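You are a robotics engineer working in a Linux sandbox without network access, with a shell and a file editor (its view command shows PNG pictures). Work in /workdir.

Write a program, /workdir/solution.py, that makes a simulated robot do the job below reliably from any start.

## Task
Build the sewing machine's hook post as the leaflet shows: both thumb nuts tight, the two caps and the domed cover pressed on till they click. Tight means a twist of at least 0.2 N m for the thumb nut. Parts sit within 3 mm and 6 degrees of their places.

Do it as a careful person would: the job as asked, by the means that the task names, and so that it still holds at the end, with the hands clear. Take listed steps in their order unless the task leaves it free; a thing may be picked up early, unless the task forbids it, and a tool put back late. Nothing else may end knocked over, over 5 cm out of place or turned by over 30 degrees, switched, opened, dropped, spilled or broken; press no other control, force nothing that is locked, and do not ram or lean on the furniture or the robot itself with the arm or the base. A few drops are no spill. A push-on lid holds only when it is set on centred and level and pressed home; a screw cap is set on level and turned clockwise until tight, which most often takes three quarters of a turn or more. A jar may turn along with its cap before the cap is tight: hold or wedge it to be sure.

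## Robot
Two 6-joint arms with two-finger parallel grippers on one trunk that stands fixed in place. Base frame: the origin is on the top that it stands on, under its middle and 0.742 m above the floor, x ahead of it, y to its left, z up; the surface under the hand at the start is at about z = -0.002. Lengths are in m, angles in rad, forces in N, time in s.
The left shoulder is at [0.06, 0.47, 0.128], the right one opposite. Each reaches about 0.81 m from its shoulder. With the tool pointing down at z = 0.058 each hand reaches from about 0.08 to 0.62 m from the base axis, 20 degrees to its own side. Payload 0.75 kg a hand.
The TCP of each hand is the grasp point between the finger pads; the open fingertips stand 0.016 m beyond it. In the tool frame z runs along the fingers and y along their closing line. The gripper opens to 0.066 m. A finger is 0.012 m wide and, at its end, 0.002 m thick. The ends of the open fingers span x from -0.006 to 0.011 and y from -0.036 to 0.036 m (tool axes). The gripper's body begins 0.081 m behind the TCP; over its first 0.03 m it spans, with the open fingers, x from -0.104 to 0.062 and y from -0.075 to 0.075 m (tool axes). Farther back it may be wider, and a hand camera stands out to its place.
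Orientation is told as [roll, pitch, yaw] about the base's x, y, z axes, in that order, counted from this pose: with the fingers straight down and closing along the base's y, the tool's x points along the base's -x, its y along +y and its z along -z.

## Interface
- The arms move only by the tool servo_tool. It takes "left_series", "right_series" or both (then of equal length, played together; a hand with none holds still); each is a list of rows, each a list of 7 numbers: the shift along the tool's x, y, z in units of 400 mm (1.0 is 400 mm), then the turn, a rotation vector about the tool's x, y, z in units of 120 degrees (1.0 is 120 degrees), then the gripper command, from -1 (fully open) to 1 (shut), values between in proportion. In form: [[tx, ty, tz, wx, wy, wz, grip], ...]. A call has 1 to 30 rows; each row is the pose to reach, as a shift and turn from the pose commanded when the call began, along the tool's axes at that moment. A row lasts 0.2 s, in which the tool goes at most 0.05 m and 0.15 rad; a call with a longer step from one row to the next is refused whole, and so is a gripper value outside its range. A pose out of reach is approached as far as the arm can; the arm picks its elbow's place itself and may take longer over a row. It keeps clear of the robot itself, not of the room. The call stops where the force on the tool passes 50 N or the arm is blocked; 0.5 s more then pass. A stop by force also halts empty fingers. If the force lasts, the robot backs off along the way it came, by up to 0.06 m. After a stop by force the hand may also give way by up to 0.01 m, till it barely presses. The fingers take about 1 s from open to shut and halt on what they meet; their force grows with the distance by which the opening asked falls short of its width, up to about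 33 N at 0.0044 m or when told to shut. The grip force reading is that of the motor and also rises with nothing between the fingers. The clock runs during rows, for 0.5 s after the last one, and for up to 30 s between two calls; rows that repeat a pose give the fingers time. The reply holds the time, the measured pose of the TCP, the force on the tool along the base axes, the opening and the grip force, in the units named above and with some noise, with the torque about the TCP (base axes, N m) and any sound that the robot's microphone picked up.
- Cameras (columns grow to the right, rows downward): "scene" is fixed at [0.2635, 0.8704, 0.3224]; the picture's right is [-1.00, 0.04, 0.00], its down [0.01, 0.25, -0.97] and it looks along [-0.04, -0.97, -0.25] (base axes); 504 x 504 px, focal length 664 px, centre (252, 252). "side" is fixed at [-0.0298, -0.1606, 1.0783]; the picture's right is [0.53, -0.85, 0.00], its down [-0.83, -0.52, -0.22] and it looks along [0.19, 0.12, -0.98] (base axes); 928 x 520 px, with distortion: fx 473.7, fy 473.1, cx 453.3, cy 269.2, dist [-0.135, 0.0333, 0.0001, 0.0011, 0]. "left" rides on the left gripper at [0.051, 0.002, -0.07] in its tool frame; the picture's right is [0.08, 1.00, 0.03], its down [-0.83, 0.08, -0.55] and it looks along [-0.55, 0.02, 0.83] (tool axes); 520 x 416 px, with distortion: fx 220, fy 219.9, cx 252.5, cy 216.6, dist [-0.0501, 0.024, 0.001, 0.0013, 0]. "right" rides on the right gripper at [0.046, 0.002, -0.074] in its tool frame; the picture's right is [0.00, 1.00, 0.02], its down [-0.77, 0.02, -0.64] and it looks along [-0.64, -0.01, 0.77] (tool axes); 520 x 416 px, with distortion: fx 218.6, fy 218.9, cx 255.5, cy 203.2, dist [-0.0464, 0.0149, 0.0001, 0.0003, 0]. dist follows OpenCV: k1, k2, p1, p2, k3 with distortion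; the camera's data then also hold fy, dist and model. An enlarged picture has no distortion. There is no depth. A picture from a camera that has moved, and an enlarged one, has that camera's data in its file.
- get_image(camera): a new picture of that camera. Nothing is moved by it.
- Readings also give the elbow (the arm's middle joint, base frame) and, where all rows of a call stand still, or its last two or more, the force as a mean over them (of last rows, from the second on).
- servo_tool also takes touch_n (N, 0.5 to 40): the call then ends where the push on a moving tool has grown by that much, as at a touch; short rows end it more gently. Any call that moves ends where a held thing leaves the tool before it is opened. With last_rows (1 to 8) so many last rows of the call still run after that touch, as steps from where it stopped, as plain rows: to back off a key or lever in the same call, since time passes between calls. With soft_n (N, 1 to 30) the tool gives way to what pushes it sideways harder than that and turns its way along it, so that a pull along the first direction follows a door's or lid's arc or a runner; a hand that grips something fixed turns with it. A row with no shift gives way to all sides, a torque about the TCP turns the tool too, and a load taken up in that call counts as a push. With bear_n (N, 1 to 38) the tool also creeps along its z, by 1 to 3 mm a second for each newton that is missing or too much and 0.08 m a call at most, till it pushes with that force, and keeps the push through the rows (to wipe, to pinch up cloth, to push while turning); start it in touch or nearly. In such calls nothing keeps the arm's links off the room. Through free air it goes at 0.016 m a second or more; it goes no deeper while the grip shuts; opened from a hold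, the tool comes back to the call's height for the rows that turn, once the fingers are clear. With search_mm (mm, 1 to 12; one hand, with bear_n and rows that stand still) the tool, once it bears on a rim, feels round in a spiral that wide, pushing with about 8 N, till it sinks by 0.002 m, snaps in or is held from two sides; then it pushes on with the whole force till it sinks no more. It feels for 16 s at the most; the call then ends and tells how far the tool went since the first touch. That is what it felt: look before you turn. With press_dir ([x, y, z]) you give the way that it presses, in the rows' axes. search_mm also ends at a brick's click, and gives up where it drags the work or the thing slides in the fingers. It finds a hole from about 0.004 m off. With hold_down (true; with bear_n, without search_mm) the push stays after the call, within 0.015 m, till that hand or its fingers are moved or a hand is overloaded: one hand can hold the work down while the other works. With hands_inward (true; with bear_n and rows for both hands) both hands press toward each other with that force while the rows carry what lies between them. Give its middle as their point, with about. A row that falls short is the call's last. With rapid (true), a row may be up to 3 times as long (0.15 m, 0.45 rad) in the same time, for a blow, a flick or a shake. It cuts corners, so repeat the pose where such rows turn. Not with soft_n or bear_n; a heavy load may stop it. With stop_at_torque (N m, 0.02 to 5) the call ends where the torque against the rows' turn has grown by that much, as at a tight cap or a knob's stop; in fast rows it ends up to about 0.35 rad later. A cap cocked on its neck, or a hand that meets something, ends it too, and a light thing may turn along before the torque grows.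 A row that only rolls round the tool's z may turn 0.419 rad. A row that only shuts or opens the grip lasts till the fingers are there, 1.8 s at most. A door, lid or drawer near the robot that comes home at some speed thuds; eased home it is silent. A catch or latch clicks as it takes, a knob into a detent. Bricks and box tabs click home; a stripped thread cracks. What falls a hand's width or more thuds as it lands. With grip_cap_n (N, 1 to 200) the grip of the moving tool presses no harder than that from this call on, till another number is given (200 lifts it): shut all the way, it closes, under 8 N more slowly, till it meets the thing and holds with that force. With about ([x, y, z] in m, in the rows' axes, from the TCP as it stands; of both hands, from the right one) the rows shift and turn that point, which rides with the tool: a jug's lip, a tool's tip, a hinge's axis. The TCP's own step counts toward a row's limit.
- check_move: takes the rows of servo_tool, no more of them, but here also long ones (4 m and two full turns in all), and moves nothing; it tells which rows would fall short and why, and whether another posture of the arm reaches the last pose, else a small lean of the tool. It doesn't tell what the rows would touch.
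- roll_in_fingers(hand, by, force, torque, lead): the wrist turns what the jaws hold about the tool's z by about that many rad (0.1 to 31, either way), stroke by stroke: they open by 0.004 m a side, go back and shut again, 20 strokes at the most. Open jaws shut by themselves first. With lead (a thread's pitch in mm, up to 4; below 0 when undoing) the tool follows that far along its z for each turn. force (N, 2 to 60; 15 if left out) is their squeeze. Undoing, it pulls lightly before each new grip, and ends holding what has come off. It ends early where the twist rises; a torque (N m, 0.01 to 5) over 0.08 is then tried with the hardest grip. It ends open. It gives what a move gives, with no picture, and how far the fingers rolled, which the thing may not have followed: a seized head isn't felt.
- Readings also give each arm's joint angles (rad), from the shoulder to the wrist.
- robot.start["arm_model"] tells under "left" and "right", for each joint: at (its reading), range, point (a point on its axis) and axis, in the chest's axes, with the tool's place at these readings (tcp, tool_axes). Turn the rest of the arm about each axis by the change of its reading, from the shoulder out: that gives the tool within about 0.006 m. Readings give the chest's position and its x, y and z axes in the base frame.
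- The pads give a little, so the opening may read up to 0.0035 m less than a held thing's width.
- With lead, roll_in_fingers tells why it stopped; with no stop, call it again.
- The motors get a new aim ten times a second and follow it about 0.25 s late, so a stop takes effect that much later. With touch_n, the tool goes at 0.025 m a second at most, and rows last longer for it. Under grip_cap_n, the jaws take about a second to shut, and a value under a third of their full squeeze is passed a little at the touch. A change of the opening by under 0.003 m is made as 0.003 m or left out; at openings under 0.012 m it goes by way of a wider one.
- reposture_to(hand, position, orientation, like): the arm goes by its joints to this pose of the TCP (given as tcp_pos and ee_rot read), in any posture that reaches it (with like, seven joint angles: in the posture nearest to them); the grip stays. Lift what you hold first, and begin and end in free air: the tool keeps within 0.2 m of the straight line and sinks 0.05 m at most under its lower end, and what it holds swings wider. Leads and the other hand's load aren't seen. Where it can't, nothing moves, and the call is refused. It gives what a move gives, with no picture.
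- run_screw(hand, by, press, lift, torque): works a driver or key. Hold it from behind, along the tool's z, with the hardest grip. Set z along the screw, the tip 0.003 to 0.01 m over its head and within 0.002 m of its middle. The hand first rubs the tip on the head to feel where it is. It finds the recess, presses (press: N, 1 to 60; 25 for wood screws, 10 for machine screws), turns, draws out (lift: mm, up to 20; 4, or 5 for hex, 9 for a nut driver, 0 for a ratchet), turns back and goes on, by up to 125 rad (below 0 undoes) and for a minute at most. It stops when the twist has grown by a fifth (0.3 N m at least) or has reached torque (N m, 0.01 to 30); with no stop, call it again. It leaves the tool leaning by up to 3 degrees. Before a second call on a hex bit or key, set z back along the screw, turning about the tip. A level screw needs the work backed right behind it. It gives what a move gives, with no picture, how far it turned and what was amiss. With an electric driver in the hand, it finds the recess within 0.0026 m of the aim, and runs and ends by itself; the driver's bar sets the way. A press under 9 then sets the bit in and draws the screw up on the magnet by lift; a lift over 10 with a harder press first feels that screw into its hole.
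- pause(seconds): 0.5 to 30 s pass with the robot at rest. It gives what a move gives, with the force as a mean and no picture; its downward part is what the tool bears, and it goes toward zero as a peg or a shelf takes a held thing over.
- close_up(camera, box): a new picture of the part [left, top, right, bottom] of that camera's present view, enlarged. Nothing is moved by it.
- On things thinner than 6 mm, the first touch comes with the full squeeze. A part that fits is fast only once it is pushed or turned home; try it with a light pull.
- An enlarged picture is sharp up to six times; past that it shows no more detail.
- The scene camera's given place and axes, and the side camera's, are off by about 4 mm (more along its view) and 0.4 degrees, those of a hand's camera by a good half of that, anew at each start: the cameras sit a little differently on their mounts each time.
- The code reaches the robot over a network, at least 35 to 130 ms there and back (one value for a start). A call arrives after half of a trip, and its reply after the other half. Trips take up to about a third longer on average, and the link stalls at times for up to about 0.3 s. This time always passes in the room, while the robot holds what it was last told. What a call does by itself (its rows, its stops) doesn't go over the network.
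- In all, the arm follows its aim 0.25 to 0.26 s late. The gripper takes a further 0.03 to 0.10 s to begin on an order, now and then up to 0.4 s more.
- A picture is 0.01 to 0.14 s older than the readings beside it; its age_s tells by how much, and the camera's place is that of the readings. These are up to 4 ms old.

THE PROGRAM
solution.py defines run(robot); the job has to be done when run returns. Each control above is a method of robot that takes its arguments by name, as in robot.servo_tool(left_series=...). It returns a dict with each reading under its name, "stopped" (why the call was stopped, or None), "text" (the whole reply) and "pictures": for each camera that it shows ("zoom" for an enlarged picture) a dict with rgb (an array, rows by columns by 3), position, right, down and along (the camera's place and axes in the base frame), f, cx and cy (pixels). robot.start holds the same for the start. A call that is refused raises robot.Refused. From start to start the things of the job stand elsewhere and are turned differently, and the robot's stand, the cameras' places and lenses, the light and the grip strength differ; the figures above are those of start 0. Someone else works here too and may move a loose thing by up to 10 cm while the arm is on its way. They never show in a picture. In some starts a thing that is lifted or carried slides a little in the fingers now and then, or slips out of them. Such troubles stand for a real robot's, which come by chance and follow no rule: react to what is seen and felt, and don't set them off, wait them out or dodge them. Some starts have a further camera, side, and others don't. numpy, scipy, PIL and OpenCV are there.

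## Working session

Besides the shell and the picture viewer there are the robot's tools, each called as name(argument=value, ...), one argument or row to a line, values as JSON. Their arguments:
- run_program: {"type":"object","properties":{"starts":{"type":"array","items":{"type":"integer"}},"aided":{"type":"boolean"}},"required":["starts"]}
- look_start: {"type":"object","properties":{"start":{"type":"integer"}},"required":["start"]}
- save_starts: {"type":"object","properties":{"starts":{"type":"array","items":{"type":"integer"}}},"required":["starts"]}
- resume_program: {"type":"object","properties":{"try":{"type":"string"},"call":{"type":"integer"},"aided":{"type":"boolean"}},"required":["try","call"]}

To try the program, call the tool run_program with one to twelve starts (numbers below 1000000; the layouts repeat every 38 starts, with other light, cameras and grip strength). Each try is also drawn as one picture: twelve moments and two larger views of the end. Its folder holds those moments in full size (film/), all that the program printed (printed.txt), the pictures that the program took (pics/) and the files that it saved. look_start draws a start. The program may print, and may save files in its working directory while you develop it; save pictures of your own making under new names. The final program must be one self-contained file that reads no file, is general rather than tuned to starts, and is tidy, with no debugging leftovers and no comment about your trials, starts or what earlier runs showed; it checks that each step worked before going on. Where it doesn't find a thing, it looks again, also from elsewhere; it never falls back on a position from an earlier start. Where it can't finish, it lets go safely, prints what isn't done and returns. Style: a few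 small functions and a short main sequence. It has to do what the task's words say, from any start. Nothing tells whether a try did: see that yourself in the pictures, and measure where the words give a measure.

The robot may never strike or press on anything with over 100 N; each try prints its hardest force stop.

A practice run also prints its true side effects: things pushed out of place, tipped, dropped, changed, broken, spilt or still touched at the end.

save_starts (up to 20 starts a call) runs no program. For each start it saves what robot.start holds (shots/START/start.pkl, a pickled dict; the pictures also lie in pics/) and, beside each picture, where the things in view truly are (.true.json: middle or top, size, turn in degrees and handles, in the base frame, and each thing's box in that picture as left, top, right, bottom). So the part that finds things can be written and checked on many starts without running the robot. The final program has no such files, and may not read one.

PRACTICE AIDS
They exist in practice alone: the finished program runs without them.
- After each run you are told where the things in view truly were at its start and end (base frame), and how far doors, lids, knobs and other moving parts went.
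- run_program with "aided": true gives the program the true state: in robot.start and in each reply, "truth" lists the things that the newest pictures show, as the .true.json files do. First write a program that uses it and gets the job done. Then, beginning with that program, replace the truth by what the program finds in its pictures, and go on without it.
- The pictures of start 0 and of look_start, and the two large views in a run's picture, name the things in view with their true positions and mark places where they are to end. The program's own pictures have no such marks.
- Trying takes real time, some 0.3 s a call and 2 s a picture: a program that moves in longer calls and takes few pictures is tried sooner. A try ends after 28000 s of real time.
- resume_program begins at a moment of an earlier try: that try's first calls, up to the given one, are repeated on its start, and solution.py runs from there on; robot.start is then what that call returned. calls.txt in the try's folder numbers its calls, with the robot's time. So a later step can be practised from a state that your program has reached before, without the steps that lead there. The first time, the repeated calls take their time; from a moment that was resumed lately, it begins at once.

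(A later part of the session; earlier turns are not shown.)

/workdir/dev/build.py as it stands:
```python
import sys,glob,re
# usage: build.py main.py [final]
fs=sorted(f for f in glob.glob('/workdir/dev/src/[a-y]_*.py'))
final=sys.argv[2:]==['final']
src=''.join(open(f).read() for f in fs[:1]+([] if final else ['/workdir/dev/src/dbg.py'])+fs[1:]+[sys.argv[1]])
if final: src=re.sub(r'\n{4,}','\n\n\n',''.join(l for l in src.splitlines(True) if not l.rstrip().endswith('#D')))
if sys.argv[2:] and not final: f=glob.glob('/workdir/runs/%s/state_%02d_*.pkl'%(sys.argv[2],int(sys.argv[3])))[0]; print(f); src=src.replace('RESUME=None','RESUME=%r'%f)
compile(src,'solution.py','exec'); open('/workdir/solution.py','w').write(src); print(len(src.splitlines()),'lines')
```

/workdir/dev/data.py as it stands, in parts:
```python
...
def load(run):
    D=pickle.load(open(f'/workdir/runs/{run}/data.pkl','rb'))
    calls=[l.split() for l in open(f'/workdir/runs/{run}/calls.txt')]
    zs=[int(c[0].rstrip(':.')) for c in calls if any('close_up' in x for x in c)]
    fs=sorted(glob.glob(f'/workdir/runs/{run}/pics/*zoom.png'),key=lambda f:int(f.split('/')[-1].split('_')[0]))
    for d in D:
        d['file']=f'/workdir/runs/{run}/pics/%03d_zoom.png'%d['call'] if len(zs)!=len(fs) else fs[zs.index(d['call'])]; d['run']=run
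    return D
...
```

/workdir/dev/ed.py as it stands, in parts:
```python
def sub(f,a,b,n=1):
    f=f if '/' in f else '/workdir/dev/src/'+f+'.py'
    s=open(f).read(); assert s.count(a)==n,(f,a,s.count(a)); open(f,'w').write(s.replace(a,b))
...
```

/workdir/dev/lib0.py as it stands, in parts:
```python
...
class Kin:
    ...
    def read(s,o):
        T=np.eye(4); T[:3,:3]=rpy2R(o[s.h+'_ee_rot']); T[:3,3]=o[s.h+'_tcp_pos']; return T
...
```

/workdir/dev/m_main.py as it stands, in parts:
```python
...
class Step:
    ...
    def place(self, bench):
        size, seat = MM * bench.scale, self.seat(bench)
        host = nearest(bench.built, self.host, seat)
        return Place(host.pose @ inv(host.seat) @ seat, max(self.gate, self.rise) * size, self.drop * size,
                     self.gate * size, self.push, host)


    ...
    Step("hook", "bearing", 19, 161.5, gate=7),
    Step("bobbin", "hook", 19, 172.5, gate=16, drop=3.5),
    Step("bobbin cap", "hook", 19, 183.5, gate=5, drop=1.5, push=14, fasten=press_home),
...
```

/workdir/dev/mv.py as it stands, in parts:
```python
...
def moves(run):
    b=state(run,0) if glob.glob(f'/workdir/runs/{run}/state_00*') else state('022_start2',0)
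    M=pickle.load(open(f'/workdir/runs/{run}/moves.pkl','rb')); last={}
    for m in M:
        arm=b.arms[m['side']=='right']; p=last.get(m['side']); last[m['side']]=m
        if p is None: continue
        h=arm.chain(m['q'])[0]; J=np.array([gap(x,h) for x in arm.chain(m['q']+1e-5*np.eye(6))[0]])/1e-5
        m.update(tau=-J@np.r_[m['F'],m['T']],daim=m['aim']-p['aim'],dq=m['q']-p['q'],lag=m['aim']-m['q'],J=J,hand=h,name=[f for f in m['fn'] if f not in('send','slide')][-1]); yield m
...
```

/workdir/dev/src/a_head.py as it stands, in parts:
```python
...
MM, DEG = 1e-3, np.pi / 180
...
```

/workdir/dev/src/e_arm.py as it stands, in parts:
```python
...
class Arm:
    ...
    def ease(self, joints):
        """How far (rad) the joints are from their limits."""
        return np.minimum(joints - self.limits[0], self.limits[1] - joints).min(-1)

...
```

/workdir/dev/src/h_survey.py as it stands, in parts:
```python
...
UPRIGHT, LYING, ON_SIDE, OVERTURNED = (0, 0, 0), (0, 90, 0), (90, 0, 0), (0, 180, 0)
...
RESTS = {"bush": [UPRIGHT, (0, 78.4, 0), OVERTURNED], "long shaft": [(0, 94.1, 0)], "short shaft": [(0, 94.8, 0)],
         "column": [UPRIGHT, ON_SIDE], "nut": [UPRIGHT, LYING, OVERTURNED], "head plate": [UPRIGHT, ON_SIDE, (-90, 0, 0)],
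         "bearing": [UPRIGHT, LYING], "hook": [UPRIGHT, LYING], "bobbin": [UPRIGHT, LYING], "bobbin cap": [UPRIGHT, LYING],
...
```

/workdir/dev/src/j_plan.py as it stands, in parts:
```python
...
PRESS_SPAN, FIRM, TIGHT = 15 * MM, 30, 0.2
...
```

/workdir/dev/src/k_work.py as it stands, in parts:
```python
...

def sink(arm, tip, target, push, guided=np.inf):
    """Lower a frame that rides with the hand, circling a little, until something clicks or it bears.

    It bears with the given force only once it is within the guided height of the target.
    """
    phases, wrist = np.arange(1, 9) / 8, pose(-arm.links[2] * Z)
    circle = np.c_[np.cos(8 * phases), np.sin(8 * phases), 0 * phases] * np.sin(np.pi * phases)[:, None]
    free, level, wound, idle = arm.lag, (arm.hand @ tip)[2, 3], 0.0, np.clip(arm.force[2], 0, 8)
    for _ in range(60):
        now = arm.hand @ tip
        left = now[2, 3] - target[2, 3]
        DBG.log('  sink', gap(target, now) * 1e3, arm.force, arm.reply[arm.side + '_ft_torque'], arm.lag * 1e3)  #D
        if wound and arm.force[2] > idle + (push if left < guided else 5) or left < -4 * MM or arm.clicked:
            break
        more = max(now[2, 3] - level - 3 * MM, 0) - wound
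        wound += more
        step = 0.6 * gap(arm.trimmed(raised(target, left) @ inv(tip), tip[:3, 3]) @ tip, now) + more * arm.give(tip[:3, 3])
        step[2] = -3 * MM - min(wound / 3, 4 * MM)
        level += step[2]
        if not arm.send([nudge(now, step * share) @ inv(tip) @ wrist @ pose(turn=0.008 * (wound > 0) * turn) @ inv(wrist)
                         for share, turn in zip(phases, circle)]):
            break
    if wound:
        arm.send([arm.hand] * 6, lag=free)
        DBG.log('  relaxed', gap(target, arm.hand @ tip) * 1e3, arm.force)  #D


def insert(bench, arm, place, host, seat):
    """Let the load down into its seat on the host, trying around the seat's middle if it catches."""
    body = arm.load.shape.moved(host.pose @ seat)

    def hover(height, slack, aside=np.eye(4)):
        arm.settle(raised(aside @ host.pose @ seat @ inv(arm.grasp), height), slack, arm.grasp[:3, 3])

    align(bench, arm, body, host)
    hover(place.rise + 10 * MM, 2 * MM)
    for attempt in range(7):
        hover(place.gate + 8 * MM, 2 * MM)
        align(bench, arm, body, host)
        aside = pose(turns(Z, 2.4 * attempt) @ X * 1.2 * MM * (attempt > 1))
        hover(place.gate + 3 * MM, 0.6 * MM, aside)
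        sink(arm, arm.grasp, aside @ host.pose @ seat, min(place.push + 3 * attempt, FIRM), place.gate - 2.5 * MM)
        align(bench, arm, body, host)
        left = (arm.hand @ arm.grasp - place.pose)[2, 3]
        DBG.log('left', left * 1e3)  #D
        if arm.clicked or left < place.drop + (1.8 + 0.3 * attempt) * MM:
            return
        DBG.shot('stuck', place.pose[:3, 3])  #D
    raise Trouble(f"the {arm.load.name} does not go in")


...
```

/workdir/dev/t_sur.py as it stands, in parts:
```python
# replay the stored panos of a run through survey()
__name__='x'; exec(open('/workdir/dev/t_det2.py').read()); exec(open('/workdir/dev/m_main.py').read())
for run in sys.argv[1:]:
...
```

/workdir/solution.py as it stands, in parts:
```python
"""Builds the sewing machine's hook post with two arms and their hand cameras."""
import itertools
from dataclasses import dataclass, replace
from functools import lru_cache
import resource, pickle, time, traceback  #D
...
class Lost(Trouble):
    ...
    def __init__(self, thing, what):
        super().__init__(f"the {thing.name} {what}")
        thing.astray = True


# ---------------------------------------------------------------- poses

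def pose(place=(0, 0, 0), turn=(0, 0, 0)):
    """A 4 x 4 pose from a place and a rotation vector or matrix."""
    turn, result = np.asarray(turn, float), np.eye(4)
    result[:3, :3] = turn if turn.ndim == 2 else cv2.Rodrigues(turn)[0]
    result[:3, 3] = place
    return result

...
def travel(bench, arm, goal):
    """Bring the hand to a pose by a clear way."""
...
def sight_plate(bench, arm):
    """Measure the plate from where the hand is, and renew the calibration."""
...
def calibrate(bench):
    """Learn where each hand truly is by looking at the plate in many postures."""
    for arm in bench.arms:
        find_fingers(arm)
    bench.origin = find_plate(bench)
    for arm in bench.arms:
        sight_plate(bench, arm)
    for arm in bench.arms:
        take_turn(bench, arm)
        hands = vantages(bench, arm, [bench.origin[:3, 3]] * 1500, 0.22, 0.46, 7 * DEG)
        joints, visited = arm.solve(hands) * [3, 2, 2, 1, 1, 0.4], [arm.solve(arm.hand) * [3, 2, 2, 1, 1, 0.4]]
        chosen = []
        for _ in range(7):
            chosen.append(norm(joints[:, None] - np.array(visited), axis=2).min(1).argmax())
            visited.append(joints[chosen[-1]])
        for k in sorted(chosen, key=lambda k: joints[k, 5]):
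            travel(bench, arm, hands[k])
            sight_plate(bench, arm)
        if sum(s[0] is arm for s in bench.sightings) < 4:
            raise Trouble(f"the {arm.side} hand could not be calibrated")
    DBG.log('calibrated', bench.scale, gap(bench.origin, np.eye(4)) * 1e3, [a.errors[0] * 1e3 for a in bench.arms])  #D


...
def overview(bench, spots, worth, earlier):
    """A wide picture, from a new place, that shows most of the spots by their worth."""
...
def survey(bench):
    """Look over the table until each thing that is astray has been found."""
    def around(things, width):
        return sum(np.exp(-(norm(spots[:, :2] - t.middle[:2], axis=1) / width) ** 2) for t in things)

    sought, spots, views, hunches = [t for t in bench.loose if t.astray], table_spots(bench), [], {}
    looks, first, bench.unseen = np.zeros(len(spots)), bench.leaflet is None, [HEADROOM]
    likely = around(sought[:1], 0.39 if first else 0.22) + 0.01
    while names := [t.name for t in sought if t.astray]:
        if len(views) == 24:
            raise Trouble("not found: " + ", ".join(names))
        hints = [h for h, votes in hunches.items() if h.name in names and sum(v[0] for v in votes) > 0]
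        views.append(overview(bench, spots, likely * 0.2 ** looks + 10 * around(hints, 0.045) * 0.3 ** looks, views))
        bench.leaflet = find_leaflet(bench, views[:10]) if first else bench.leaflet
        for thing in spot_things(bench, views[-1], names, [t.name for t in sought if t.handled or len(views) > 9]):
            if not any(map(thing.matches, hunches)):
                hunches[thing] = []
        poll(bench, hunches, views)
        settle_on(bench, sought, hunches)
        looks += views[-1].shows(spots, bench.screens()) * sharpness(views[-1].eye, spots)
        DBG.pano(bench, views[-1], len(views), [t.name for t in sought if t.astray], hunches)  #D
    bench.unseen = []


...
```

```bash
cd /workdir && cat dev/src/d_vision.py dev/src/b_shape.py
```

```text
# ---------------------------------------------------------------- seeing

class View:
    """An undistorted picture, the pose of its camera, and what stands in its way."""

    def __init__(self, picture, camera, screens=()):
        self.rgb, self.f, self.camera = picture["rgb"], picture["f"], camera
        self.centre = np.array([picture["cx"], picture["cy"]]) - 0.5
        self.size = np.array(self.rgb.shape[1::-1])
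        self.screens = [s.moved(inv(camera)) for s in screens]

    @property
    @lru_cache(1)
    def tone(self):
        return cv2.GaussianBlur(self.rgb.astype(np.float32), (0, 0), 0.6)

    @property
    def eye(self):
        return self.camera[:3, 3]

    def project(self, points):
        local = (points - self.eye) @ self.camera[:3, :3]
        return local[..., :2] / np.maximum(local[..., 2:], MM) * self.f + self.centre

    def hit(self, pixel, point, normal=Z):
        """Where a pixel's ray meets the plane through a point."""
        ray = self.camera[:3, :3] @ np.r_[(pixel - self.centre) / self.f, 1]
        return self.eye + ray * ((point - self.eye) @ normal) / (ray @ normal)

    def inside(self, pixels, margin=3):
        return ((pixels > margin) & (pixels < self.size - 1 - margin)).all(-1)

    def shows(self, points, shapes):
        """Which points lie in the picture and are hidden by none of the shapes."""
        seen = self.inside(self.project(points))
        for screen in self.screens:
            seen[seen] = screen.thickness(carry(inv(self.camera), points[seen]), np.zeros(3)) < 0.5 * MM
        for shape in shapes:
            seen[seen] = shape.thickness(points[seen], self.eye) < 0.5 * MM
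        return seen

    def visible(self, shape, others=()):
        seen = shape.facing(self.eye)
        seen[seen] = self.shows(shape.edges[seen, 0], [shape, *others])
        return seen

    def strokes(self, middle, run):
        """Pixel, direction and length in the picture of pieces of edge."""
        step = self.project(middle + run / 2) - self.project(middle - run / 2)
        return self.project(middle), unit(step), norm(step, axis=-1)

    def crossings(self, pixels, along, reach):
        """Offsets and strengths of the picture's edges across each stroke."""
        steps = np.arange(-reach - 2, reach + 3)
        line = pixels[:, None] + steps[:, None] * (along[:, None, ::-1] * [-1, 1])
        left, middle, right = (cv2.remap(self.tone, (line + k * along[:, None]).astype(np.float32), None,
                                         cv2.INTER_LINEAR, borderMode=cv2.BORDER_REPLICATE) for k in (-2, 0, 2))
        mean = (left + middle + right) / 3
        slope = norm(mean[:, 2:] - mean[:, :-2], axis=2) / 2
        askew = norm(right - left, axis=2)[:, 2:-2] / 4
        before, here, after = slope[:, :-2], slope[:, 1:-1], slope[:, 2:]
        peak = (here >= before) & (here > after)
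        offset = steps[2:-2] + peak * (after - before) / np.maximum(4 * here - 2 * before - 2 * after, 1e-6)
        faint = FAINT * (mean[:, 2:-2].mean(2) + 20)
        return offset, peak * here ** 2 / (here ** 2 + faint + 4 * askew ** 2)


FAINT = 0.06


@dataclass
class Match:
    pose: np.ndarray
    quality: float
    information: np.ndarray
    length: float


def fit(views, shape, start, doubt, others=(), blur=6.0):
    """Refine a shape's pose until its edges lie on those of the pictures.

    doubt holds the start pose's standard deviations along and about the shape's own axes.
    """
    now, prior = start, np.diag(np.asarray(doubt, float) ** -2)
    finest = max(0.8, 0.2 * MM * views[0].f / norm(views[0].eye - start[:3, 3]))
    widths = np.geomspace(blur, finest, max(2, int(np.log2(blur) * 1.5) + 1))
    for stage, width in enumerate(widths):
        if stage in (0, len(widths) // 2):
            placed = shape.moved(now)
            chosen = [(v, shape.edges[v.visible(placed, others)]) for v in views]
        probes = [Probe(v, edges, now, int(3 * width) + 2) for v, edges in chosen if len(edges) > 5]
        if not probes:
            return Match(start, 0.0, np.zeros((6, 6)), 0.0)
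        for _ in range(4):
            slopes, misses, weights, lengths = map(np.concatenate, zip(*(p.pull(now, width) for p in probes)))
            pulls = slopes.T * weights * np.minimum(lengths, 12) / 12 / width ** 2
            information = pulls @ slopes
            step = np.linalg.solve(information + prior, pulls @ misses + prior @ gap(inv(now) @ start, np.eye(4)))
            now = now @ pose(step[:3], step[3:])
    return Match(now, weights @ lengths / lengths.sum(), information, lengths.sum())


class Probe:
    """The edges that one picture offers near those of a shape."""

    def __init__(self, view, edges, start, reach):
        self.view, self.points = view, edges[:, 0]
        self.pixels, along, self.lengths = view.strokes(carry(start, self.points), edges[:, 1] @ start[:3, :3].T)
        self.across = along[:, ::-1] * [-1, 1]
        self.offsets, self.strengths = view.crossings(self.pixels, along, reach)

    def pull(self, now, width):
        """For each piece of edge: its slope against the pose, its miss, its weight and its length."""
        view, rows = self.view, np.arange(len(self.points))
        relative = inv(view.camera) @ now
        local = carry(relative, self.points)
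        depth = np.maximum(local[:, 2:], MM)
        flat = local[:, :2] / depth
        misses = self.offsets - ((flat * view.f + view.centre - self.pixels) * self.across).sum(1)[:, None]
        weights = self.strengths * np.exp(-0.5 * (misses / (1.3 * width)) ** 2)
        best = weights.argmax(1)
        slope = np.c_[self.across, -(self.across * flat).sum(1)] * view.f / depth @ relative[:3, :3]
        return np.c_[slope, np.cross(self.points, slope)], misses[rows, best], weights[rows, best], self.lengths


def camera_pose(picture):
    axes = np.column_stack([picture[k] for k in ("right", "down", "along")])
    return pose(picture["position"], Rotation.from_matrix(axes).as_matrix())


def overlay(view, shapes, others=(), k=1):  #D
    im = np.ascontiguousarray((255 * (view.rgb[..., ::-1] / 255.) ** 0.7).astype(np.uint8))  #D
    im = cv2.resize(im, None, fx=k, fy=k, interpolation=cv2.INTER_CUBIC)  #D
    for i, s in enumerate(shapes):  #D
        e = s.edges[view.visible(s, [o for o in [*shapes, *others] if o is not s])]  #D
        for a, b in zip(view.project(e[:, 0] - e[:, 1] * .2), view.project(e[:, 0] + e[:, 1] * .2)):  #D
            cv2.line(im, tuple((((a + .5) * k - .5) * 16).astype(int)), tuple((((b + .5) * k - .5) * 16).astype(int)), [(0, 0, 255), (255, 0, 255), (0, 255, 255), (255, 128, 0)][i % 4], 1, cv2.LINE_AA, 4)  #D
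    return im  #D


@lru_cache(2)
def edge_map(view, slack):
    """How well each of eight directions matches an edge, on a grid that is slack pixels wide."""
    small = cv2.resize(view.tone, None, fx=1 / slack, fy=1 / slack, interpolation=cv2.INTER_AREA)
    dx, dy = (cv2.Sobel(small, -1, *order) / 8 for order in ((1, 0), (0, 1)))
    energy = [((dy * np.cos(a) - dx * np.sin(a)) ** 2).sum(2) for a in np.arange(8, dtype=np.float32) * np.pi / 8]
    faint = 3 * FAINT * (small.mean(2) + 20)
    return np.array([cv2.GaussianBlur(e / (e + faint + 6 * energy[k - 4]), (0, 0), 0.6) for k, e in enumerate(energy)])


def sweep(view, shape, guesses, reach, slack, others=(), plane=Z, keep=3):
    """Slide each guessed pose by up to reach pixels along a plane; the best (score, pose) pairs."""
    maps, span = edge_map(view, slack), int(np.ceil(reach / slack))
    maps = np.pad(maps, ((0, 0), (2 * span + 1,) * 2, (2 * span + 1,) * 2), constant_values=0.15)
    windows = np.lib.stride_tricks.sliding_window_view(maps, (2 * span + 1,) * 2, (1, 2))
    results, middle = [], shape.edges[:, 0].mean(0)
    for guess in guesses:
        eye = carry(inv(guess), view.eye)
        edges = shape.edges[shape.facing(eye)]
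        lengths = norm(np.cross(edges[:, 1], unit(eye - middle)), axis=1).cumsum()
        edges = edges[np.searchsorted(lengths, np.linspace(0, lengths[-1], 200, endpoint=False))]
        edges = edges[shape.thickness(edges[:, 0], eye) < 0.5 * MM]
        for other in others:
            edges = edges[other.thickness(carry(guess, edges[:, 0]), view.eye) < 0.5 * MM]
        pixels, along, _ = view.strokes(carry(guess, edges[:, 0]), edges[:, 1] @ guess[:3, :3].T)
        direction = np.rint(np.arctan2(along[:, 1], along[:, 0]) * 8 / np.pi).astype(int) % 8
        u, v = np.clip((pixels + 0.5) // slack + span + 1, 0, np.array(windows.shape[2:0:-1]) - 1).astype(int).T
        scores = windows[direction, v, u].sum(0) / (len(u) + 3)
        shift = (np.array(np.unravel_index(scores.argmax(), scores.shape))[::-1] - span) * slack
        old = carry(guess, middle)
        results.append((scores.max(), pose(view.hit(view.project(old) + shift, old, plane) - old) @ guess))
    return sorted(results, key=lambda r: -r[0])[:keep]


# ---------------------------------------------------------------- shapes

class Shape:
    """Short pieces of edge (middle, run, the two faces' normals) and signed convex solids."""

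    def __init__(self, edges, solids):
        self.edges, self.solids = edges, solids

    def __add__(self, other):
        return Shape(np.concatenate([self.edges, other.edges]), self.solids + other.solids)

    def moved(self, by=np.eye(4), scale=1.0):
        edges = self.edges * np.array([scale, scale, 1, 1])[:, None] @ by[:3, :3].T
        edges[:, 0] += by[:3, 3]
        back = inv(by)
        return Shape(edges, [(sign, planes * [1, 1, 1, scale] @ back, carry(by, corners * scale))
                             for sign, planes, corners in self.solids])

    def at(self, *places):
        copies = [self.moved(pose(np.array(p) * MM)) for p in places]
        return sum(copies[1:], copies[0])

    def blank(self):
        """The same bulk with no edges to look for."""
        return Shape(self.edges[:0], self.solids)

    @property
    def corners(self):
        return np.concatenate([corners for _, _, corners in self.solids])

    def balls(self):
        """Small balls spread over the edges."""
        points = self.edges[:, 0]
        first = np.unique(np.floor(points / (10 * MM)), axis=0, return_index=True)[1]
        return np.c_[points[first], np.full(len(first), MM)]

    def distance(self, points, far):
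        """At least how far each point is from the shape, up to far."""
        result, corners = np.full(len(points), far), self.corners
        near = np.flatnonzero(((points > corners.min(0) - far) & (points < corners.max(0) + far)).all(1))
        for sign, planes, corners in self.solids:
            if sign > 0 and len(near):
                middle = corners.mean(0)
                to_ball = norm(points[near] - middle, axis=1) - norm(corners - middle, axis=1).max()
                to_faces = (planes[:, :3] @ points[near].T + planes[:, 3:]).max(0)
                result[near] = np.minimum(result[near], np.maximum(to_ball, to_faces))
        return result

    def facing(self, eye):
        """Which edges show from the eye as an outline or a crease, if nothing hides them."""
        middle, _, one, two = self.edges.transpose(1, 0, 2)
        sight = eye[..., None, :] - middle
        a, b = (sight * one).sum(-1) > 0, (sight * two).sum(-1) > 0
        return (a != b) | (a & ((one * two).sum(-1) < 0.8))

    def thickness(self, points, eye):
        """How much material lies between each point and the eye."""
        total, length = np.zeros(len(points)), norm(eye - points, axis=1)
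        rays = (points - eye) / length[:, None]
        for sign, planes, corners in self.solids:
            middle = corners.mean(0)
            reach = ((middle - eye) ** 2).sum() - ((corners - middle) ** 2).sum(1).max()
            near = np.flatnonzero((rays @ (middle - eye)) ** 2 > reach)
            rate = rays[near] @ planes[:, :3].T + 1e-12
            meet = -(planes[:, :3] @ eye + planes[:, 3]) / rate
            enter = np.where(rate < 0, meet, 0).max(1, initial=0)
            leave = np.minimum(np.where(rate > 0, meet, 9).min(1), length[near])
            total[near] += sign * np.maximum(leave - enter, 0)
        return total


def loft(rings):
    """A skin over rings of corners (mm) that run up the outside and down the inside."""
    rings = np.array(rings, float) * MM
    ahead = np.roll(rings, -1, 1)
    faces = unit(np.cross(ahead[:-1] - rings[1:], ahead[1:] - rings[:-1]))
    heights, lid = rings[:, 0, 2], np.broadcast_to(Z, rings[:1].shape)
    skin = np.concatenate([lid if heights[0] == heights.max() else -lid, faces,
                           -lid if heights[-1] == heights[0] else lid])
    lines = np.concatenate([np.stack([rings, ahead, skin[:-1], skin[1:]], 2),
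                            np.stack([rings[:-1], rings[1:], faces, np.roll(faces, 1, 1)], 2)])
    edges = []
    for a, b, one, two in lines.reshape(-1, 4, 3):
        count = int(norm(b - a) / (2.7 * MM)) + 1 if one @ two < 0.99999 else 0
        edges += [[a + (b - a) * (k + 0.5) / count, (b - a) / count, one, two] for k in range(count)]
    solids = [hull(np.concatenate([low, high]), np.sign(high[0, 2] - low[0, 2]))
              for low, high in zip(rings, rings[1:]) if abs(high[0, 2] - low[0, 2]) > 0.2 * MM]
    return Shape(np.array(edges), solids)


def hull(corners, sign=1):
    return sign, np.unique(ConvexHull(corners).equations.round(7), axis=0), corners


def bulk_of(*clouds):
    """A shape without edges that wraps each cloud of corners."""
    return Shape(np.zeros((0, 4, 3)), [hull(corners) for corners in clouds])


def lathe(*profile, sides=48):
    """A turned shape from (radius, height) pairs."""
    angles = np.arange(sides) * 2 * np.pi / sides
    return loft([[(-r * np.sin(a), r * np.cos(a), z) for a in angles] for r, z in profile])


def block(*levels, cut=0.0):
    """A box-like shape from (half length, half width, height) levels, its corners cut."""
    def ring(x, y, z):
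        half = [(x, cut - y), (x, y - cut), (x - cut, y), (cut - x, y)] if cut else [(x, -y), (x, y)]
        return [(s * u, s * v, z) for s in (1, -1) for u, v in half]
    return loft([ring(*level) for level in levels])


def mark(flat):
    """A painted outline on an upward face."""
    flat.edges[:, 2:] = 0.8 * Z
    return flat


def seam(radius, height):
    """A line around a turned part."""
    ring = lathe((radius, height))
    ring.edges[:, 2:] = 0.8 * unit(ring.edges[:, :1] * [1, 1, 0])
    return ring
```

```bash
cd /workdir && cat dev/montage.py | head -20; cd runs/031_start14 && python3 - <<'E'
import cv2,numpy as np
fs=['v0968_load.jpg','v0990_load.jpg','v0994_check.jpg','v1013_load.jpg','v1027_load.jpg','v1031_check.jpg']
ims=[cv2.resize(cv2.imread(f),(520,416)) for f in fs]
cv2.imwrite('/tmp/m.png',np.vstack([np.hstack(ims[:3]),np.hstack(ims[3:])]))
E
cd /workdir; dev/lg 031_start14 965 1031 | cut -c1-170 | grep -v settle | head -50
```

```text
import sys, cv2, numpy as np
def montage(ims, cols, labels=None):
    h=max(i.shape[0] for i in ims); w=max(i.shape[1] for i in ims)
    rows=(len(ims)+cols-1)//cols
    out=np.zeros((rows*h,cols*w,3),np.uint8)
    for k,i in enumerate(ims):
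        if i.ndim==2: i=cv2.cvtColor(i,cv2.COLOR_GRAY2BGR)
        r,c=divmod(k,cols); out[r*h:r*h+i.shape[0],c*w:c*w+i.shape[1]]=i
        if labels: cv2.putText(out,str(labels[k]),(c*w+4,r*h+16),0,0.5,(0,255,255),1)
    return out
if __name__=='__main__':
    out,cols,sc=sys.argv[1],int(sys.argv[2]),float(sys.argv[3])
    import os; fs=[f for f in sys.argv[4:] if os.path.exists(f)]
    ims=[cv2.resize(cv2.imread(f),None,fx=sc,fy=sc,interpolation=cv2.INTER_AREA if sc<1 else cv2.INTER_CUBIC) for f in fs]
    cv2.imwrite(out,montage(ims,cols,['/'.join(f.split('/')[-3:]).replace('/pics','')[:-4] for f in fs]))
968 align 0.6904 [0.7 1.5 -0.7 -0.2 0.2 2.6]
968 host bearing 0.7998 [-0.0 0.0 0. -0. 0. 0.0]
968 load 0.7422 [0.0 0.0 -0.0 -0.2 -1.3 0.1]
979 sink [-0.9 -0.5 -9.9 3.0 0.2 1.1] [8.9 16.4 2.7] [-0.15, 0.15, 0.0] [2.1 -19.0 1.9 -3.7 6.1 12.1]
980 sink [-0.3 -0.9 -7.6 0.7 0.3 0.1] [9.7 16. 3.4] [-0.11, 0.17, 0.0] [1.4 -17.3 0.8 -3.6 9.9 11.7]
981 sink [0.4 0.3 -6.2 7.0 -2.6 0.3] [5.2 6.5 -1.3] [-0.07, 0.1, -0.0] [0.7 -18.5 8.9 -2.5 -1.3 10.7]
982 sink [-0.1 -0.5 -5.8 2.9 0.4 0.2] [7.7 12. 2.9] [-0.1, 0.16, 0.0] [0.0 -19.7 19.0 -1. -6.8 9.9]
983 sink [-0.1 0.6 0.1 6.4 -4.6 -4.4] [6.4 10.2 1.5] [0.02, 0.05, 0.0] [2.0 -16.7 5.8 -4.2 4.4 16.5]
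984 sink [-0.4 -0.1 0.3 -1.3 0.2 -4.0] [8. 13.2 5.8] [-0.17, 0.14, 0.0] [2.4 -15.1 12.2 -4.9 -1.1 19.1]
985 sink [-0.8 0.0 0.3 -5.6 3.8 4.7] [7.1 13.6 6.6] [-0.14, 0.22, 0.0] [2.7 -6.8 8.5 -2.7 7.6 13.1]
986 sink [0.4 1.6 0.4 4.1 3.2 1.3] [-3.9 -5.4 -2.3] [0.18, -0.15, -0.0] [1.1 -1.9 16.2 2.0 -1.8 12.2]
987 sink [0.6 0.9 0.5 -5.5 3.6 -0.5] [-3.1 -6.1 2.4] [0.18, -0.19, -0.0] [1.3 10.3 14.2 0.1 5.9 13.5]
988 sink [0.4 0.6 0.6 -7.8 3.7 1. ] [5.6 9.6 15.2] [-0.24, 0.2, 0.0] [1.4 19.2 18.9 -0.4 10.2 12.4]
989 relaxed [0.2 1.4 0.4 -6.9 3.3 2.0] [2.4 4.2 -2.8]
990 align 0.7689 [0.3 1.0 -0.7 -0.0 0.1 -0.6]
990 host bearing 0 [0. 0. 0. 0. 0. 0.]
990 load 0.7931 [0. -0. -0.0 -0.8 3.2 0.4 ]
990 left -0.2069
994 align 0.7258 [0.4 0.9 -0.4 0.0 0.5 0.1]
994 host bearing 0 [0. 0. 0. 0. 0. 0.]
994 CHECK hook 0.7789 2735 [-0.1 -0.7 -0.1] [-0.0 -0.0 -0. ]
994 STEP 10
994 mem 320
994 plan bobbin 0.9457 via 0 left 0 lean -30
998 pre bobbin 0.7125 [1.6 1.2 1.7 -7.6 -3.8 96.8]
1000 pre bobbin 0.7667 [-0.3 -0.4 1.0 -0.7 8.2 -113.2 ]
1004 gripped 22.6 24.2 [0.4 -0.9 -0.4 -6.1 -2.2 -1.5]
1006 load 0.9105 [-0.0 -0.1 -0.2 -0.3 -1.8 0.4 ]
1009 align 0.5839 [-0.8 -2.1 0.9 0.3 -0.3 -4. ]
1009 host hook 0.6812 [-0.1 -0.2 -0. 0.0 0. -0.2]
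1009 load 0.7795 [-0.0 0.0 0.2 1.7 -2.3 -0.9]
1013 align 0.6319 [-0.8 -1.8 0.4 0.4 -0.2 -3.7]
1013 host hook 0.703 [-0.1 -0.1 -0. -0. -0. 0.0]
1013 load 0.8068 [-0.0 0.0 0.0 0.5 -0.7 -0.2]
1015 sink [0.4 0.0 -18.2 -3.2 -2.0 -3.2 ] [1.2 -1.7 3.5] [0.19, 0.05, 0.0] [-5.3 -7.9 25.0 -11.5 -19.8 25.3]
1016 sink [0.8 -0.0 -15.3 -3.0 -1.6 0.0] [1.3 -1.8 3.5] [0.18, 0.04, 0.0] [-4.4 -6.9 24.2 -11.4 -20.8 24.8]
1017 sink [0.5 0.2 -13.3 1.1 1.2 -0.2] [0.7 -1. 3.8] [0.15, 0.07, 0.0] [-3.3 -4.7 23.1 -12.7 -18.4 26.6]
1018 sink [0.6 0.0 -9.9 -2.5 -0.3 -0.5] [0.7 -2.3 3.5] [0.17, 0.06, 0.0] [-2.1 -6.6 26.0 -14.5 -23.4 28.6]
1019 sink [0.7 -0.1 -5.9 -2.9 -1.2 1.1] [1.9 -3.7 3.1] [0.08, 0.06, 0.0] [-1.7 -6.7 23.4 -14.0 -22.5 27.5]
1020 sink [0.5 0.0 -2.5 -2.9 -1.2 0.4] [-0.1 0.1 2.7] [0.13, 0.11, 0.0] [-0.8 -7.8 24.3 -14.9 -24.0 28.6]
1021 sink [-0.0 0.7 -2. 2.6 1.4 1.7] [0.8 -1.1 4.1] [0.19, 0.06, 0.0] [-1.0 -6.0 28.0 -13.4 -24.2 26.3]
1022 sink [-0.4 1.2 -0.0 6.2 3.1 1.0] [1. -2.9 7.8] [0.15, 0.09, 0.0] [-1.0 -5.4 28.7 -12.7 -19.5 25.8]
1023 sink [-1.0 1.8 0.1 14. 5.7 0.6] [1.7 -3.6 8.7] [-0.09, -0.18, 0.0] [-2.1 -2.0 29.1 -9.5 -11.3 23.8]
1024 sink [-1. 1.7 0.0 13.9 4.0 3.5] [1.8 -5.4 9.6] [-0.08, -0.15, 0.0] [-4.1 0.9 33.0 -3.0 -3.5 16.6]
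1025 sink [-0.3 0.4 0.3 7.5 4.3 -3.6] [2.4 -4. 12.6] [-0.32, -0.04, 0.0] [-2.4 7.0 36.0 -8.9 1.3 25.5]
1026 relaxed [-1.0 1.2 0.0 13.0 9.8 -1.6] [3.5 -4.6 7.3]
1027 align 0.7345 [0.1 -2.3 0.3 -0. 0.1 -0.3]
1027 host hook 0.7625 [0.0 -0.0 -0. -0.0 -0.0 -0.3]
1027 load 0.931 [-0.2 -0.0 0.4 -1.5 -4.4 0.8]
1027 left 0.1359
```

View /tmp/m.png

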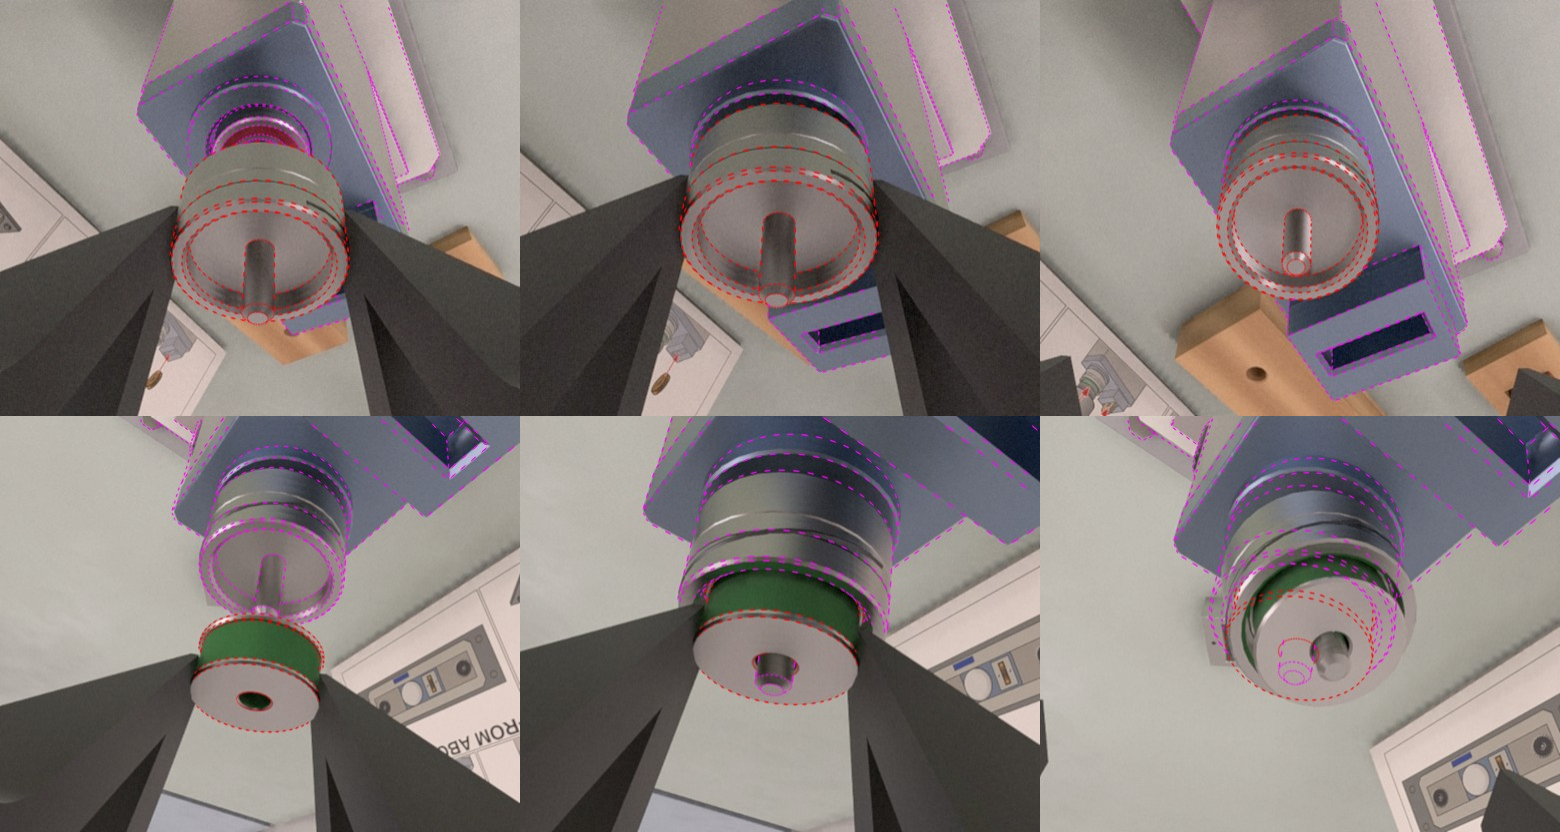

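```bash
cd /workdir && python3 - <<'E'
import pickle,numpy as np
np.set_printoptions(precision=2,suppress=True,linewidth=200)
M=pickle.load(open('runs/031_start6/moves.pkl','rb'))
for m in M[-14:]: print(m['call'],m['side'],m['n'],m['aim'],m['q'])
S=pickle.load(open('shots/0/start.pkl','rb')) if __import__('os').path.exists('shots/0/start.pkl') else None
print(S['arm_model']['right']['range'])
E
W=420 dev/lg 031_start6 121 121; sed -n '117,123p' runs/031_start6/calls.txt | cut -c1-200; ls runs/031_start6 | tr '\n' ' '
```

```text
83 left 18 [ 0.02 -2.19  1.92 -0.5   1.63 -1.92] [ 0.06 -2.2   1.92 -0.52  1.64 -1.89]
94 left 16 [-0.19 -1.93  1.7   0.    1.74 -0.04] [-0.18 -1.94  1.71 -0.01  1.73 -0.04]
95 left 16 [-0.4  -1.67  1.47  0.51  1.85  1.84] [-0.39 -1.68  1.49  0.49  1.84  1.85]
96 left 4 [-0.43 -1.63  1.45  0.57  1.86  2.09] [-0.42 -1.64  1.46  0.56  1.85  2.08]
107 left 16 [-0.07 -1.83  1.6   0.11  1.85  0.32] [-0.05 -1.83  1.6   0.1   1.85  0.34]
108 left 5 [ 0.   -1.87  1.63  0.03  1.85 -0.01] [ 0.02 -1.87  1.63  0.01  1.84  0.01]
109 right 13 [ 1.96 -1.71  1.65  0.04  1.63  0.67] [ 1.98 -1.72  1.65  0.02  1.63  0.69]
110 right 3 [ 2.09 -1.7   1.65  0.04  1.62  0.72] [ 2.1  -1.71  1.65  0.02  1.62  0.74]
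121 right 12 [ 3.03 -2.06  1.03 -0.35  1.51  1.74] [ 3.03 -2.06  1.03 -0.35  1.51  1.74]
122 right 27 [-0.37 -1.87  0.62  2.64  1.58  2.26] [-0.37 -1.87  0.62  2.64  1.58  2.26]
123 right 13 [-0.08 -1.72  0.61  2.3   1.43  2.32] [-0.08 -1.72  0.61  2.3   1.43  2.32]
124 right 14 [-0.08 -1.75  0.82  1.85  1.52  1.85] [-0.08 -1.75  0.82  1.85  1.52  1.85]
125 right 14 [-0.08 -1.78  1.02  1.47  1.58  1.42] [-0.08 -1.78  1.02  1.47  1.58  1.42]
126 right 17 [-0.08 -1.79  1.13  1.2   1.64  1.14] [-0.08 -1.79  1.13  1.2   1.64  1.14]
[[-3.05433, 3.05433], [-1.81514, 1.22173], [0.0, 0.0], [0.03491, 3.10669], [-3.05433, 3.05433], [-1.8326, 2.19911], [-3.05433, 3.05433]]
121 r 12 [-106.4 -379.8 564.7] F [0.4 -0.7 -6.1] T [0.06, 0.19, 0.0] w 66.1 0 right hand out of reach, approached as far as the arm can: row 11 (row 11: joint 1 at its end (1 is at the shoulder); short by 0.018 m and 0.0 rad)
117 180.5 s close_up
118 180.6 s close_up
119 180.7 s close_up
120 180.8 s close_up
121 187.8 s servo_tool
122 192.3 s servo_tool
123 193.7 s servo_tool
calls.txt data.pkl end.pkl film film.png log.txt moves.pkl pano1.pkl pano1.png pano2.pkl pano2.png pano3.pkl pano3.png pano4.pkl pano4.png pano5.pkl pano5.png pano6.pkl pano6.png pics printed.txt solution.py 
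```

```bash
cd /workdir && cat dev/ed.py && cp -r dev/src dev/src_031 && cp dev/m_main.py dev/src_031/ && python3 - <<'E'
exec(open('dev/ed.py').read())
sub('e_arm','''        """How far (rad) the joints are from their limits."""
        return np.minimum(joints - self.limits[0], self.limits[1] - joints).min(-1)''',
'''        """How far (rad) the joints are from their limits, and the wrist from standing right over the shoulder."""
        outreach = np.cos(joints[..., 1:3].cumsum(-1)) @ self.links[:2]
        return np.minimum(np.minimum(joints - self.limits[0], self.limits[1] - joints).min(-1), 5 * (outreach - 0.07))''')
sub('h_survey','"nut": [UPRIGHT, LYING, OVERTURNED], "head plate": [UPRIGHT, ON_SIDE, (-90, 0, 0)],','"nut": [UPRIGHT, LYING, (0, 71.5, 0), OVERTURNED], "head plate": [UPRIGHT, ON_SIDE, (-90, 0, 0)],')
E
grep -n "nut" runs/0[23]*/log.txt | grep -E "WHERE|via [1-9]" | cut -c1-220 | head
```

```text
def sub(f,a,b,n=1):
    f=f if '/' in f else '/workdir/dev/src/'+f+'.py'
    s=open(f).read(); assert s.count(a)==n,(f,a,s.count(a)); open(f,'w').write(s.replace(a,b))
def fun(f,name,new):
    """replace a top-level def/class (or an indented def when name starts with spaces) by new text"""
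    import re
    f=f if '/' in f else '/workdir/dev/src/'+f+'.py'
    s=open(f).read(); ind=name[:len(name)-len(name.lstrip())]
    m=re.search(r'^%s(def|class) %s\b.*?\n(?=\n+%s\S|\n*\Z)'%(ind,name.strip(),' {0,%d}'%len(ind)),s,re.S|re.M); assert m,name
    open(f,'w').write(s[:m.start()]+new.strip('\n')+'\n'+s[m.end():])
runs/030_start13/log.txt:420:[783 1128s 1136r] WHERE [('nut', [277.0, -16.0, 51.0], 0, 147.0), ('nut', [412.0, 361.0, 7.0], 0, 58.0)]
runs/030_start13/log.txt:517:[898 1304s 1255r] WHERE [('nut', [277.0, -16.0, 51.0], 0, 126.0), ('nut', [412.0, 361.0, 7.0], 0, 58.0)]
runs/030_start13/log.txt:525:[910 1316s 1265r] WHERE [('nut', [277.0, -16.0, 51.0], 0, 125.0), ('nut', [412.0, 361.0, 7.0], 0, 58.0)]
runs/030_start20/log.txt:321:[585 1032s 1024r] WHERE [('nut', [304.0, -124.0, 40.0], 0, 79.0), ('nut', [158.0, 84.0, 6.0], 0, -117.0)]
runs/031_start13/log.txt:254:[411 659s 640r] WHERE [('nut', [334.0, 36.0, 7.0], 0, -23.0), ('nut', [412.0, 361.0, 7.0], 0, 58.0)]
runs/031_start14/log.txt:237:[340 532s 544r] WHERE [('nut', [201.0, 164.0, 9.0], 0, -171.0), ('nut', [74.0, 243.0, 9.0], 0, 22.0)]
runs/031_start20/log.txt:236:[368 589s 579r] WHERE [('nut', [246.0, 106.0, 6.0], 0, 17.0), ('nut', [70.0, 106.0, 6.0], 0, -111.0)]
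runs/031_start4/log.txt:350:[647 1030s 944r] WHERE [('nut', [181.0, 168.0, 7.0], 71, 90.0), ('nut', [266.0, -136.0, 46.0], 0, 25.0), ('nut', [184.0, 167.0, 7.0], 71, 120.0), ('nut', [187.0, 167.0, 7.0], 71, 134.0), ('nut
runs/031_start4/log.txt:376:[953 1288s 1187r] WHERE [('nut', [187.0, 166.0, 7.0], 71, 134.0), ('nut', [266.0, -136.0, 46.0], 0, 25.0)]
runs/031_start8/log.txt:238:[429 637s 609r] WHERE [('nut', [124.0, -308.0, 11.0], 0, -16.0), ('nut', [76.0, 202.0, 11.0], 0, 86.0)]
```

```bash
cd /workdir && python3 - <<'E'
exec(open('dev/ed.py').read())
sub('k_work','''def sink(arm, tip, target, push, guided=np.inf):
    """Lower a frame that rides with the hand, circling a little, until something clicks or it bears.

    It bears with the given force only once it is within the guided height of the target.
    """''','''def sink(arm, tip, target, push, guided=np.inf, floor=-4 * MM):
    """Lower a frame that rides with the hand, circling a little, until it clicks, bears or is down to the floor.

    It bears with the given force only once it is within the guided height of the target.
    """''')
sub('k_work','''idle + (push if left < guided else 5) or left < -4 * MM or arm.clicked''','''idle + max(push * (left < guided), 5) or left < floor or arm.clicked''')
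sub('k_work','''        sink(arm, arm.grasp, aside @ host.pose @ seat, min(place.push + 3 * attempt, FIRM), place.gate - 2.5 * MM)
''','''        sink(arm, arm.grasp, aside @ host.pose @ seat, min(place.push + 3 * attempt, FIRM),
             place.gate - 2.5 * MM, -4 * MM if place.push else place.drop)
''')
sub('/workdir/dev/m_main.py','gate=16, drop=3.5),','gate=16, drop=3.5, push=0),')
E
for r in 031_start13 031_start14 031_start20 031_start8 031_start0 031_start19 031_start10 031_start12; do echo $r $(grep TROUBLE runs/$r/log.txt | cut -d'[' -f2 | cut -c1-80 | tr '\n' ';'); dev/sk $r 10 | tr -d '\n' | cut -c1-330; echo; done
```

```text
031_start13 405 659s 637r] TROUBLE the hand does not get to its place ;
1035 plan bobbin 1.149 via 0 right 1 lean -30 pre0.80 pre0.79 w24.1/25.8 L(0.77 x0.8 z2.6 r-50) 19.7:3 17.8:3 15.3:2 11.8:1 8.8:2 4.5:2 1.5:3 0.7:2 -0.5:4 -0.6:12(-1,-1) =-0.7 @1067      C(0.77 -1.4)

031_start14 334 532s 541r] TROUBLE the nut is not where it was ;1040 1785s 1679r] TROUBLE the bobbin is not in its place ;1083 1816s 1716r] TROUBLE the bobbin seems to lie where no hand can take it ;1382 2058s 1940r] TROUBLE not found: bobbin ;
994 plan bobbin 0.9457 via 0 left 0 lean -30 pre0.71 pre0.77 w22.6/24.3 A(0.58 -0.8,-2.1,0.9) 18.2:3 15.4:3 13.3:3 10.0:3 6.0:3 2.6:2 2.0:4 0.1:7 -0.1:8(-1,2) -0.1:9(-1,2) -0.4:12 A(0.73 0.1,-2.4,0.4) =0.1 @1027      A(0.37 -0.2,-1.9,0.0) C(0.20 -0.4) C(0.20 1.4) C(0.20 0.6) A(0.58 -0.4,-2.4,-0.1) C(0.18 0.1) !!1040 the bobbin i

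031_start20 362 589s 576r] TROUBLE the nut is not where it was ;
984 plan bobbin 1.346 via 0 left 0 lean -30 pre0.85 pre0.87 w22.4/23.5 17.1:1 15.0:2 11.3:3 8.7:2 5.4:3 1.8:0 1.8:5 1.5:8 1.4:7 1.1:8 1.1:16 =2.1 @1015      A(0.56 -2.7,-1.5,-0.4) C(0.71 -0.3)

031_start8 423 637s 606r] TROUBLE the nut is not where it was ;
914 plan bobbin 0.6981 via 0 right 1 lean -15 pre0.81 pre0.80 w25.0/26.5 19.9:2 15.6:2 14.8:2 11.8:3 7.6:2 3.8:3 2.1:2 -0.4:8 -0.3:8 -0.4:12 =-0.3 @948      C(0.76 -1.4)

031_start0
901 plan bobbin 0.6427 via 0 right 1 lean -15 pre0.77 pre0.82 w25.2/26.6 18.9:-5 19.5:1(2,-1) 20.0:2(-1,-2) 15.8:1 10.6:1 6.3:2 1.5:3 0.8:10(-1,-2) =2.7 @935      C(0.74 0.2)

031_start19
1124 plan bobbin 0.8792 via 0 right 1 lean -15 pre0.68 pre0.78 w24.8/26.1 L(0.84 x-1.3 z1.6 r-27) 19.0:1 17.8:4 14.7:3 12.6:4 6.1:3 3.5:3 0.6:3 -1.2:9 -1.2:7 -1.2:8 -1.1:14 =-0.4 @1163      C(0.69 -0.1)

031_start10
988 plan bobbin 0.9856 via 0 right 1 lean -30 pre0.81 pre0.82 w23.4/25.0 18.3:1 14.4:2 12.5:3 9.8:1 7.6:3 5.6:2 2.5:3 2.1:3 1.9:8(-0,-2) 1.7:11(0,-2) =1.8 @1020      C(0.78 -0.7)

031_start12
819 plan bobbin 1.097 via 0 left 0 lean -30 pre0.80 pre0.83 w25.0/26.6 18.3:2 16.2:3 14.4:4 9.6:3 7.6:4 6.0:3 3.2:2 1.5:4 1.5:10(-1,2) =1.0 @854      C(0.75 -1.8)
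```

```bash
cd /workdir && python3 - <<'E'
exec(open('dev/ed.py').read())
sub('/workdir/dev/m_main.py','gate=16, drop=3.5, push=0),','gate=16, drop=4.5, push=0),')
sub('a_head','''        thing.astray = True

''','''        thing.astray = True


def thrice(action, *arguments):
    """Give an action three chances."""
    for _ in range(2):
        with suppress(Trouble):
            return action(*arguments)
    return action(*arguments)

''')
sub('a_head','import itertools\n','import itertools\nfrom contextlib import suppress\n')
sub('h_survey','views.append(overview(bench, spots,','views.append(thrice(overview, bench, spots,')
sub('f_bench','''            travel(bench, arm, hands[k])
            sight_plate(bench, arm)
''','''            with suppress(Trouble):
                travel(bench, arm, hands[k])
                sight_plate(bench, arm)
''')
E
python3 dev/build.py dev/m_main.py && python3 -c "import ast;ast.parse(open('solution.py').read())"
```

```text
1772 lines
```

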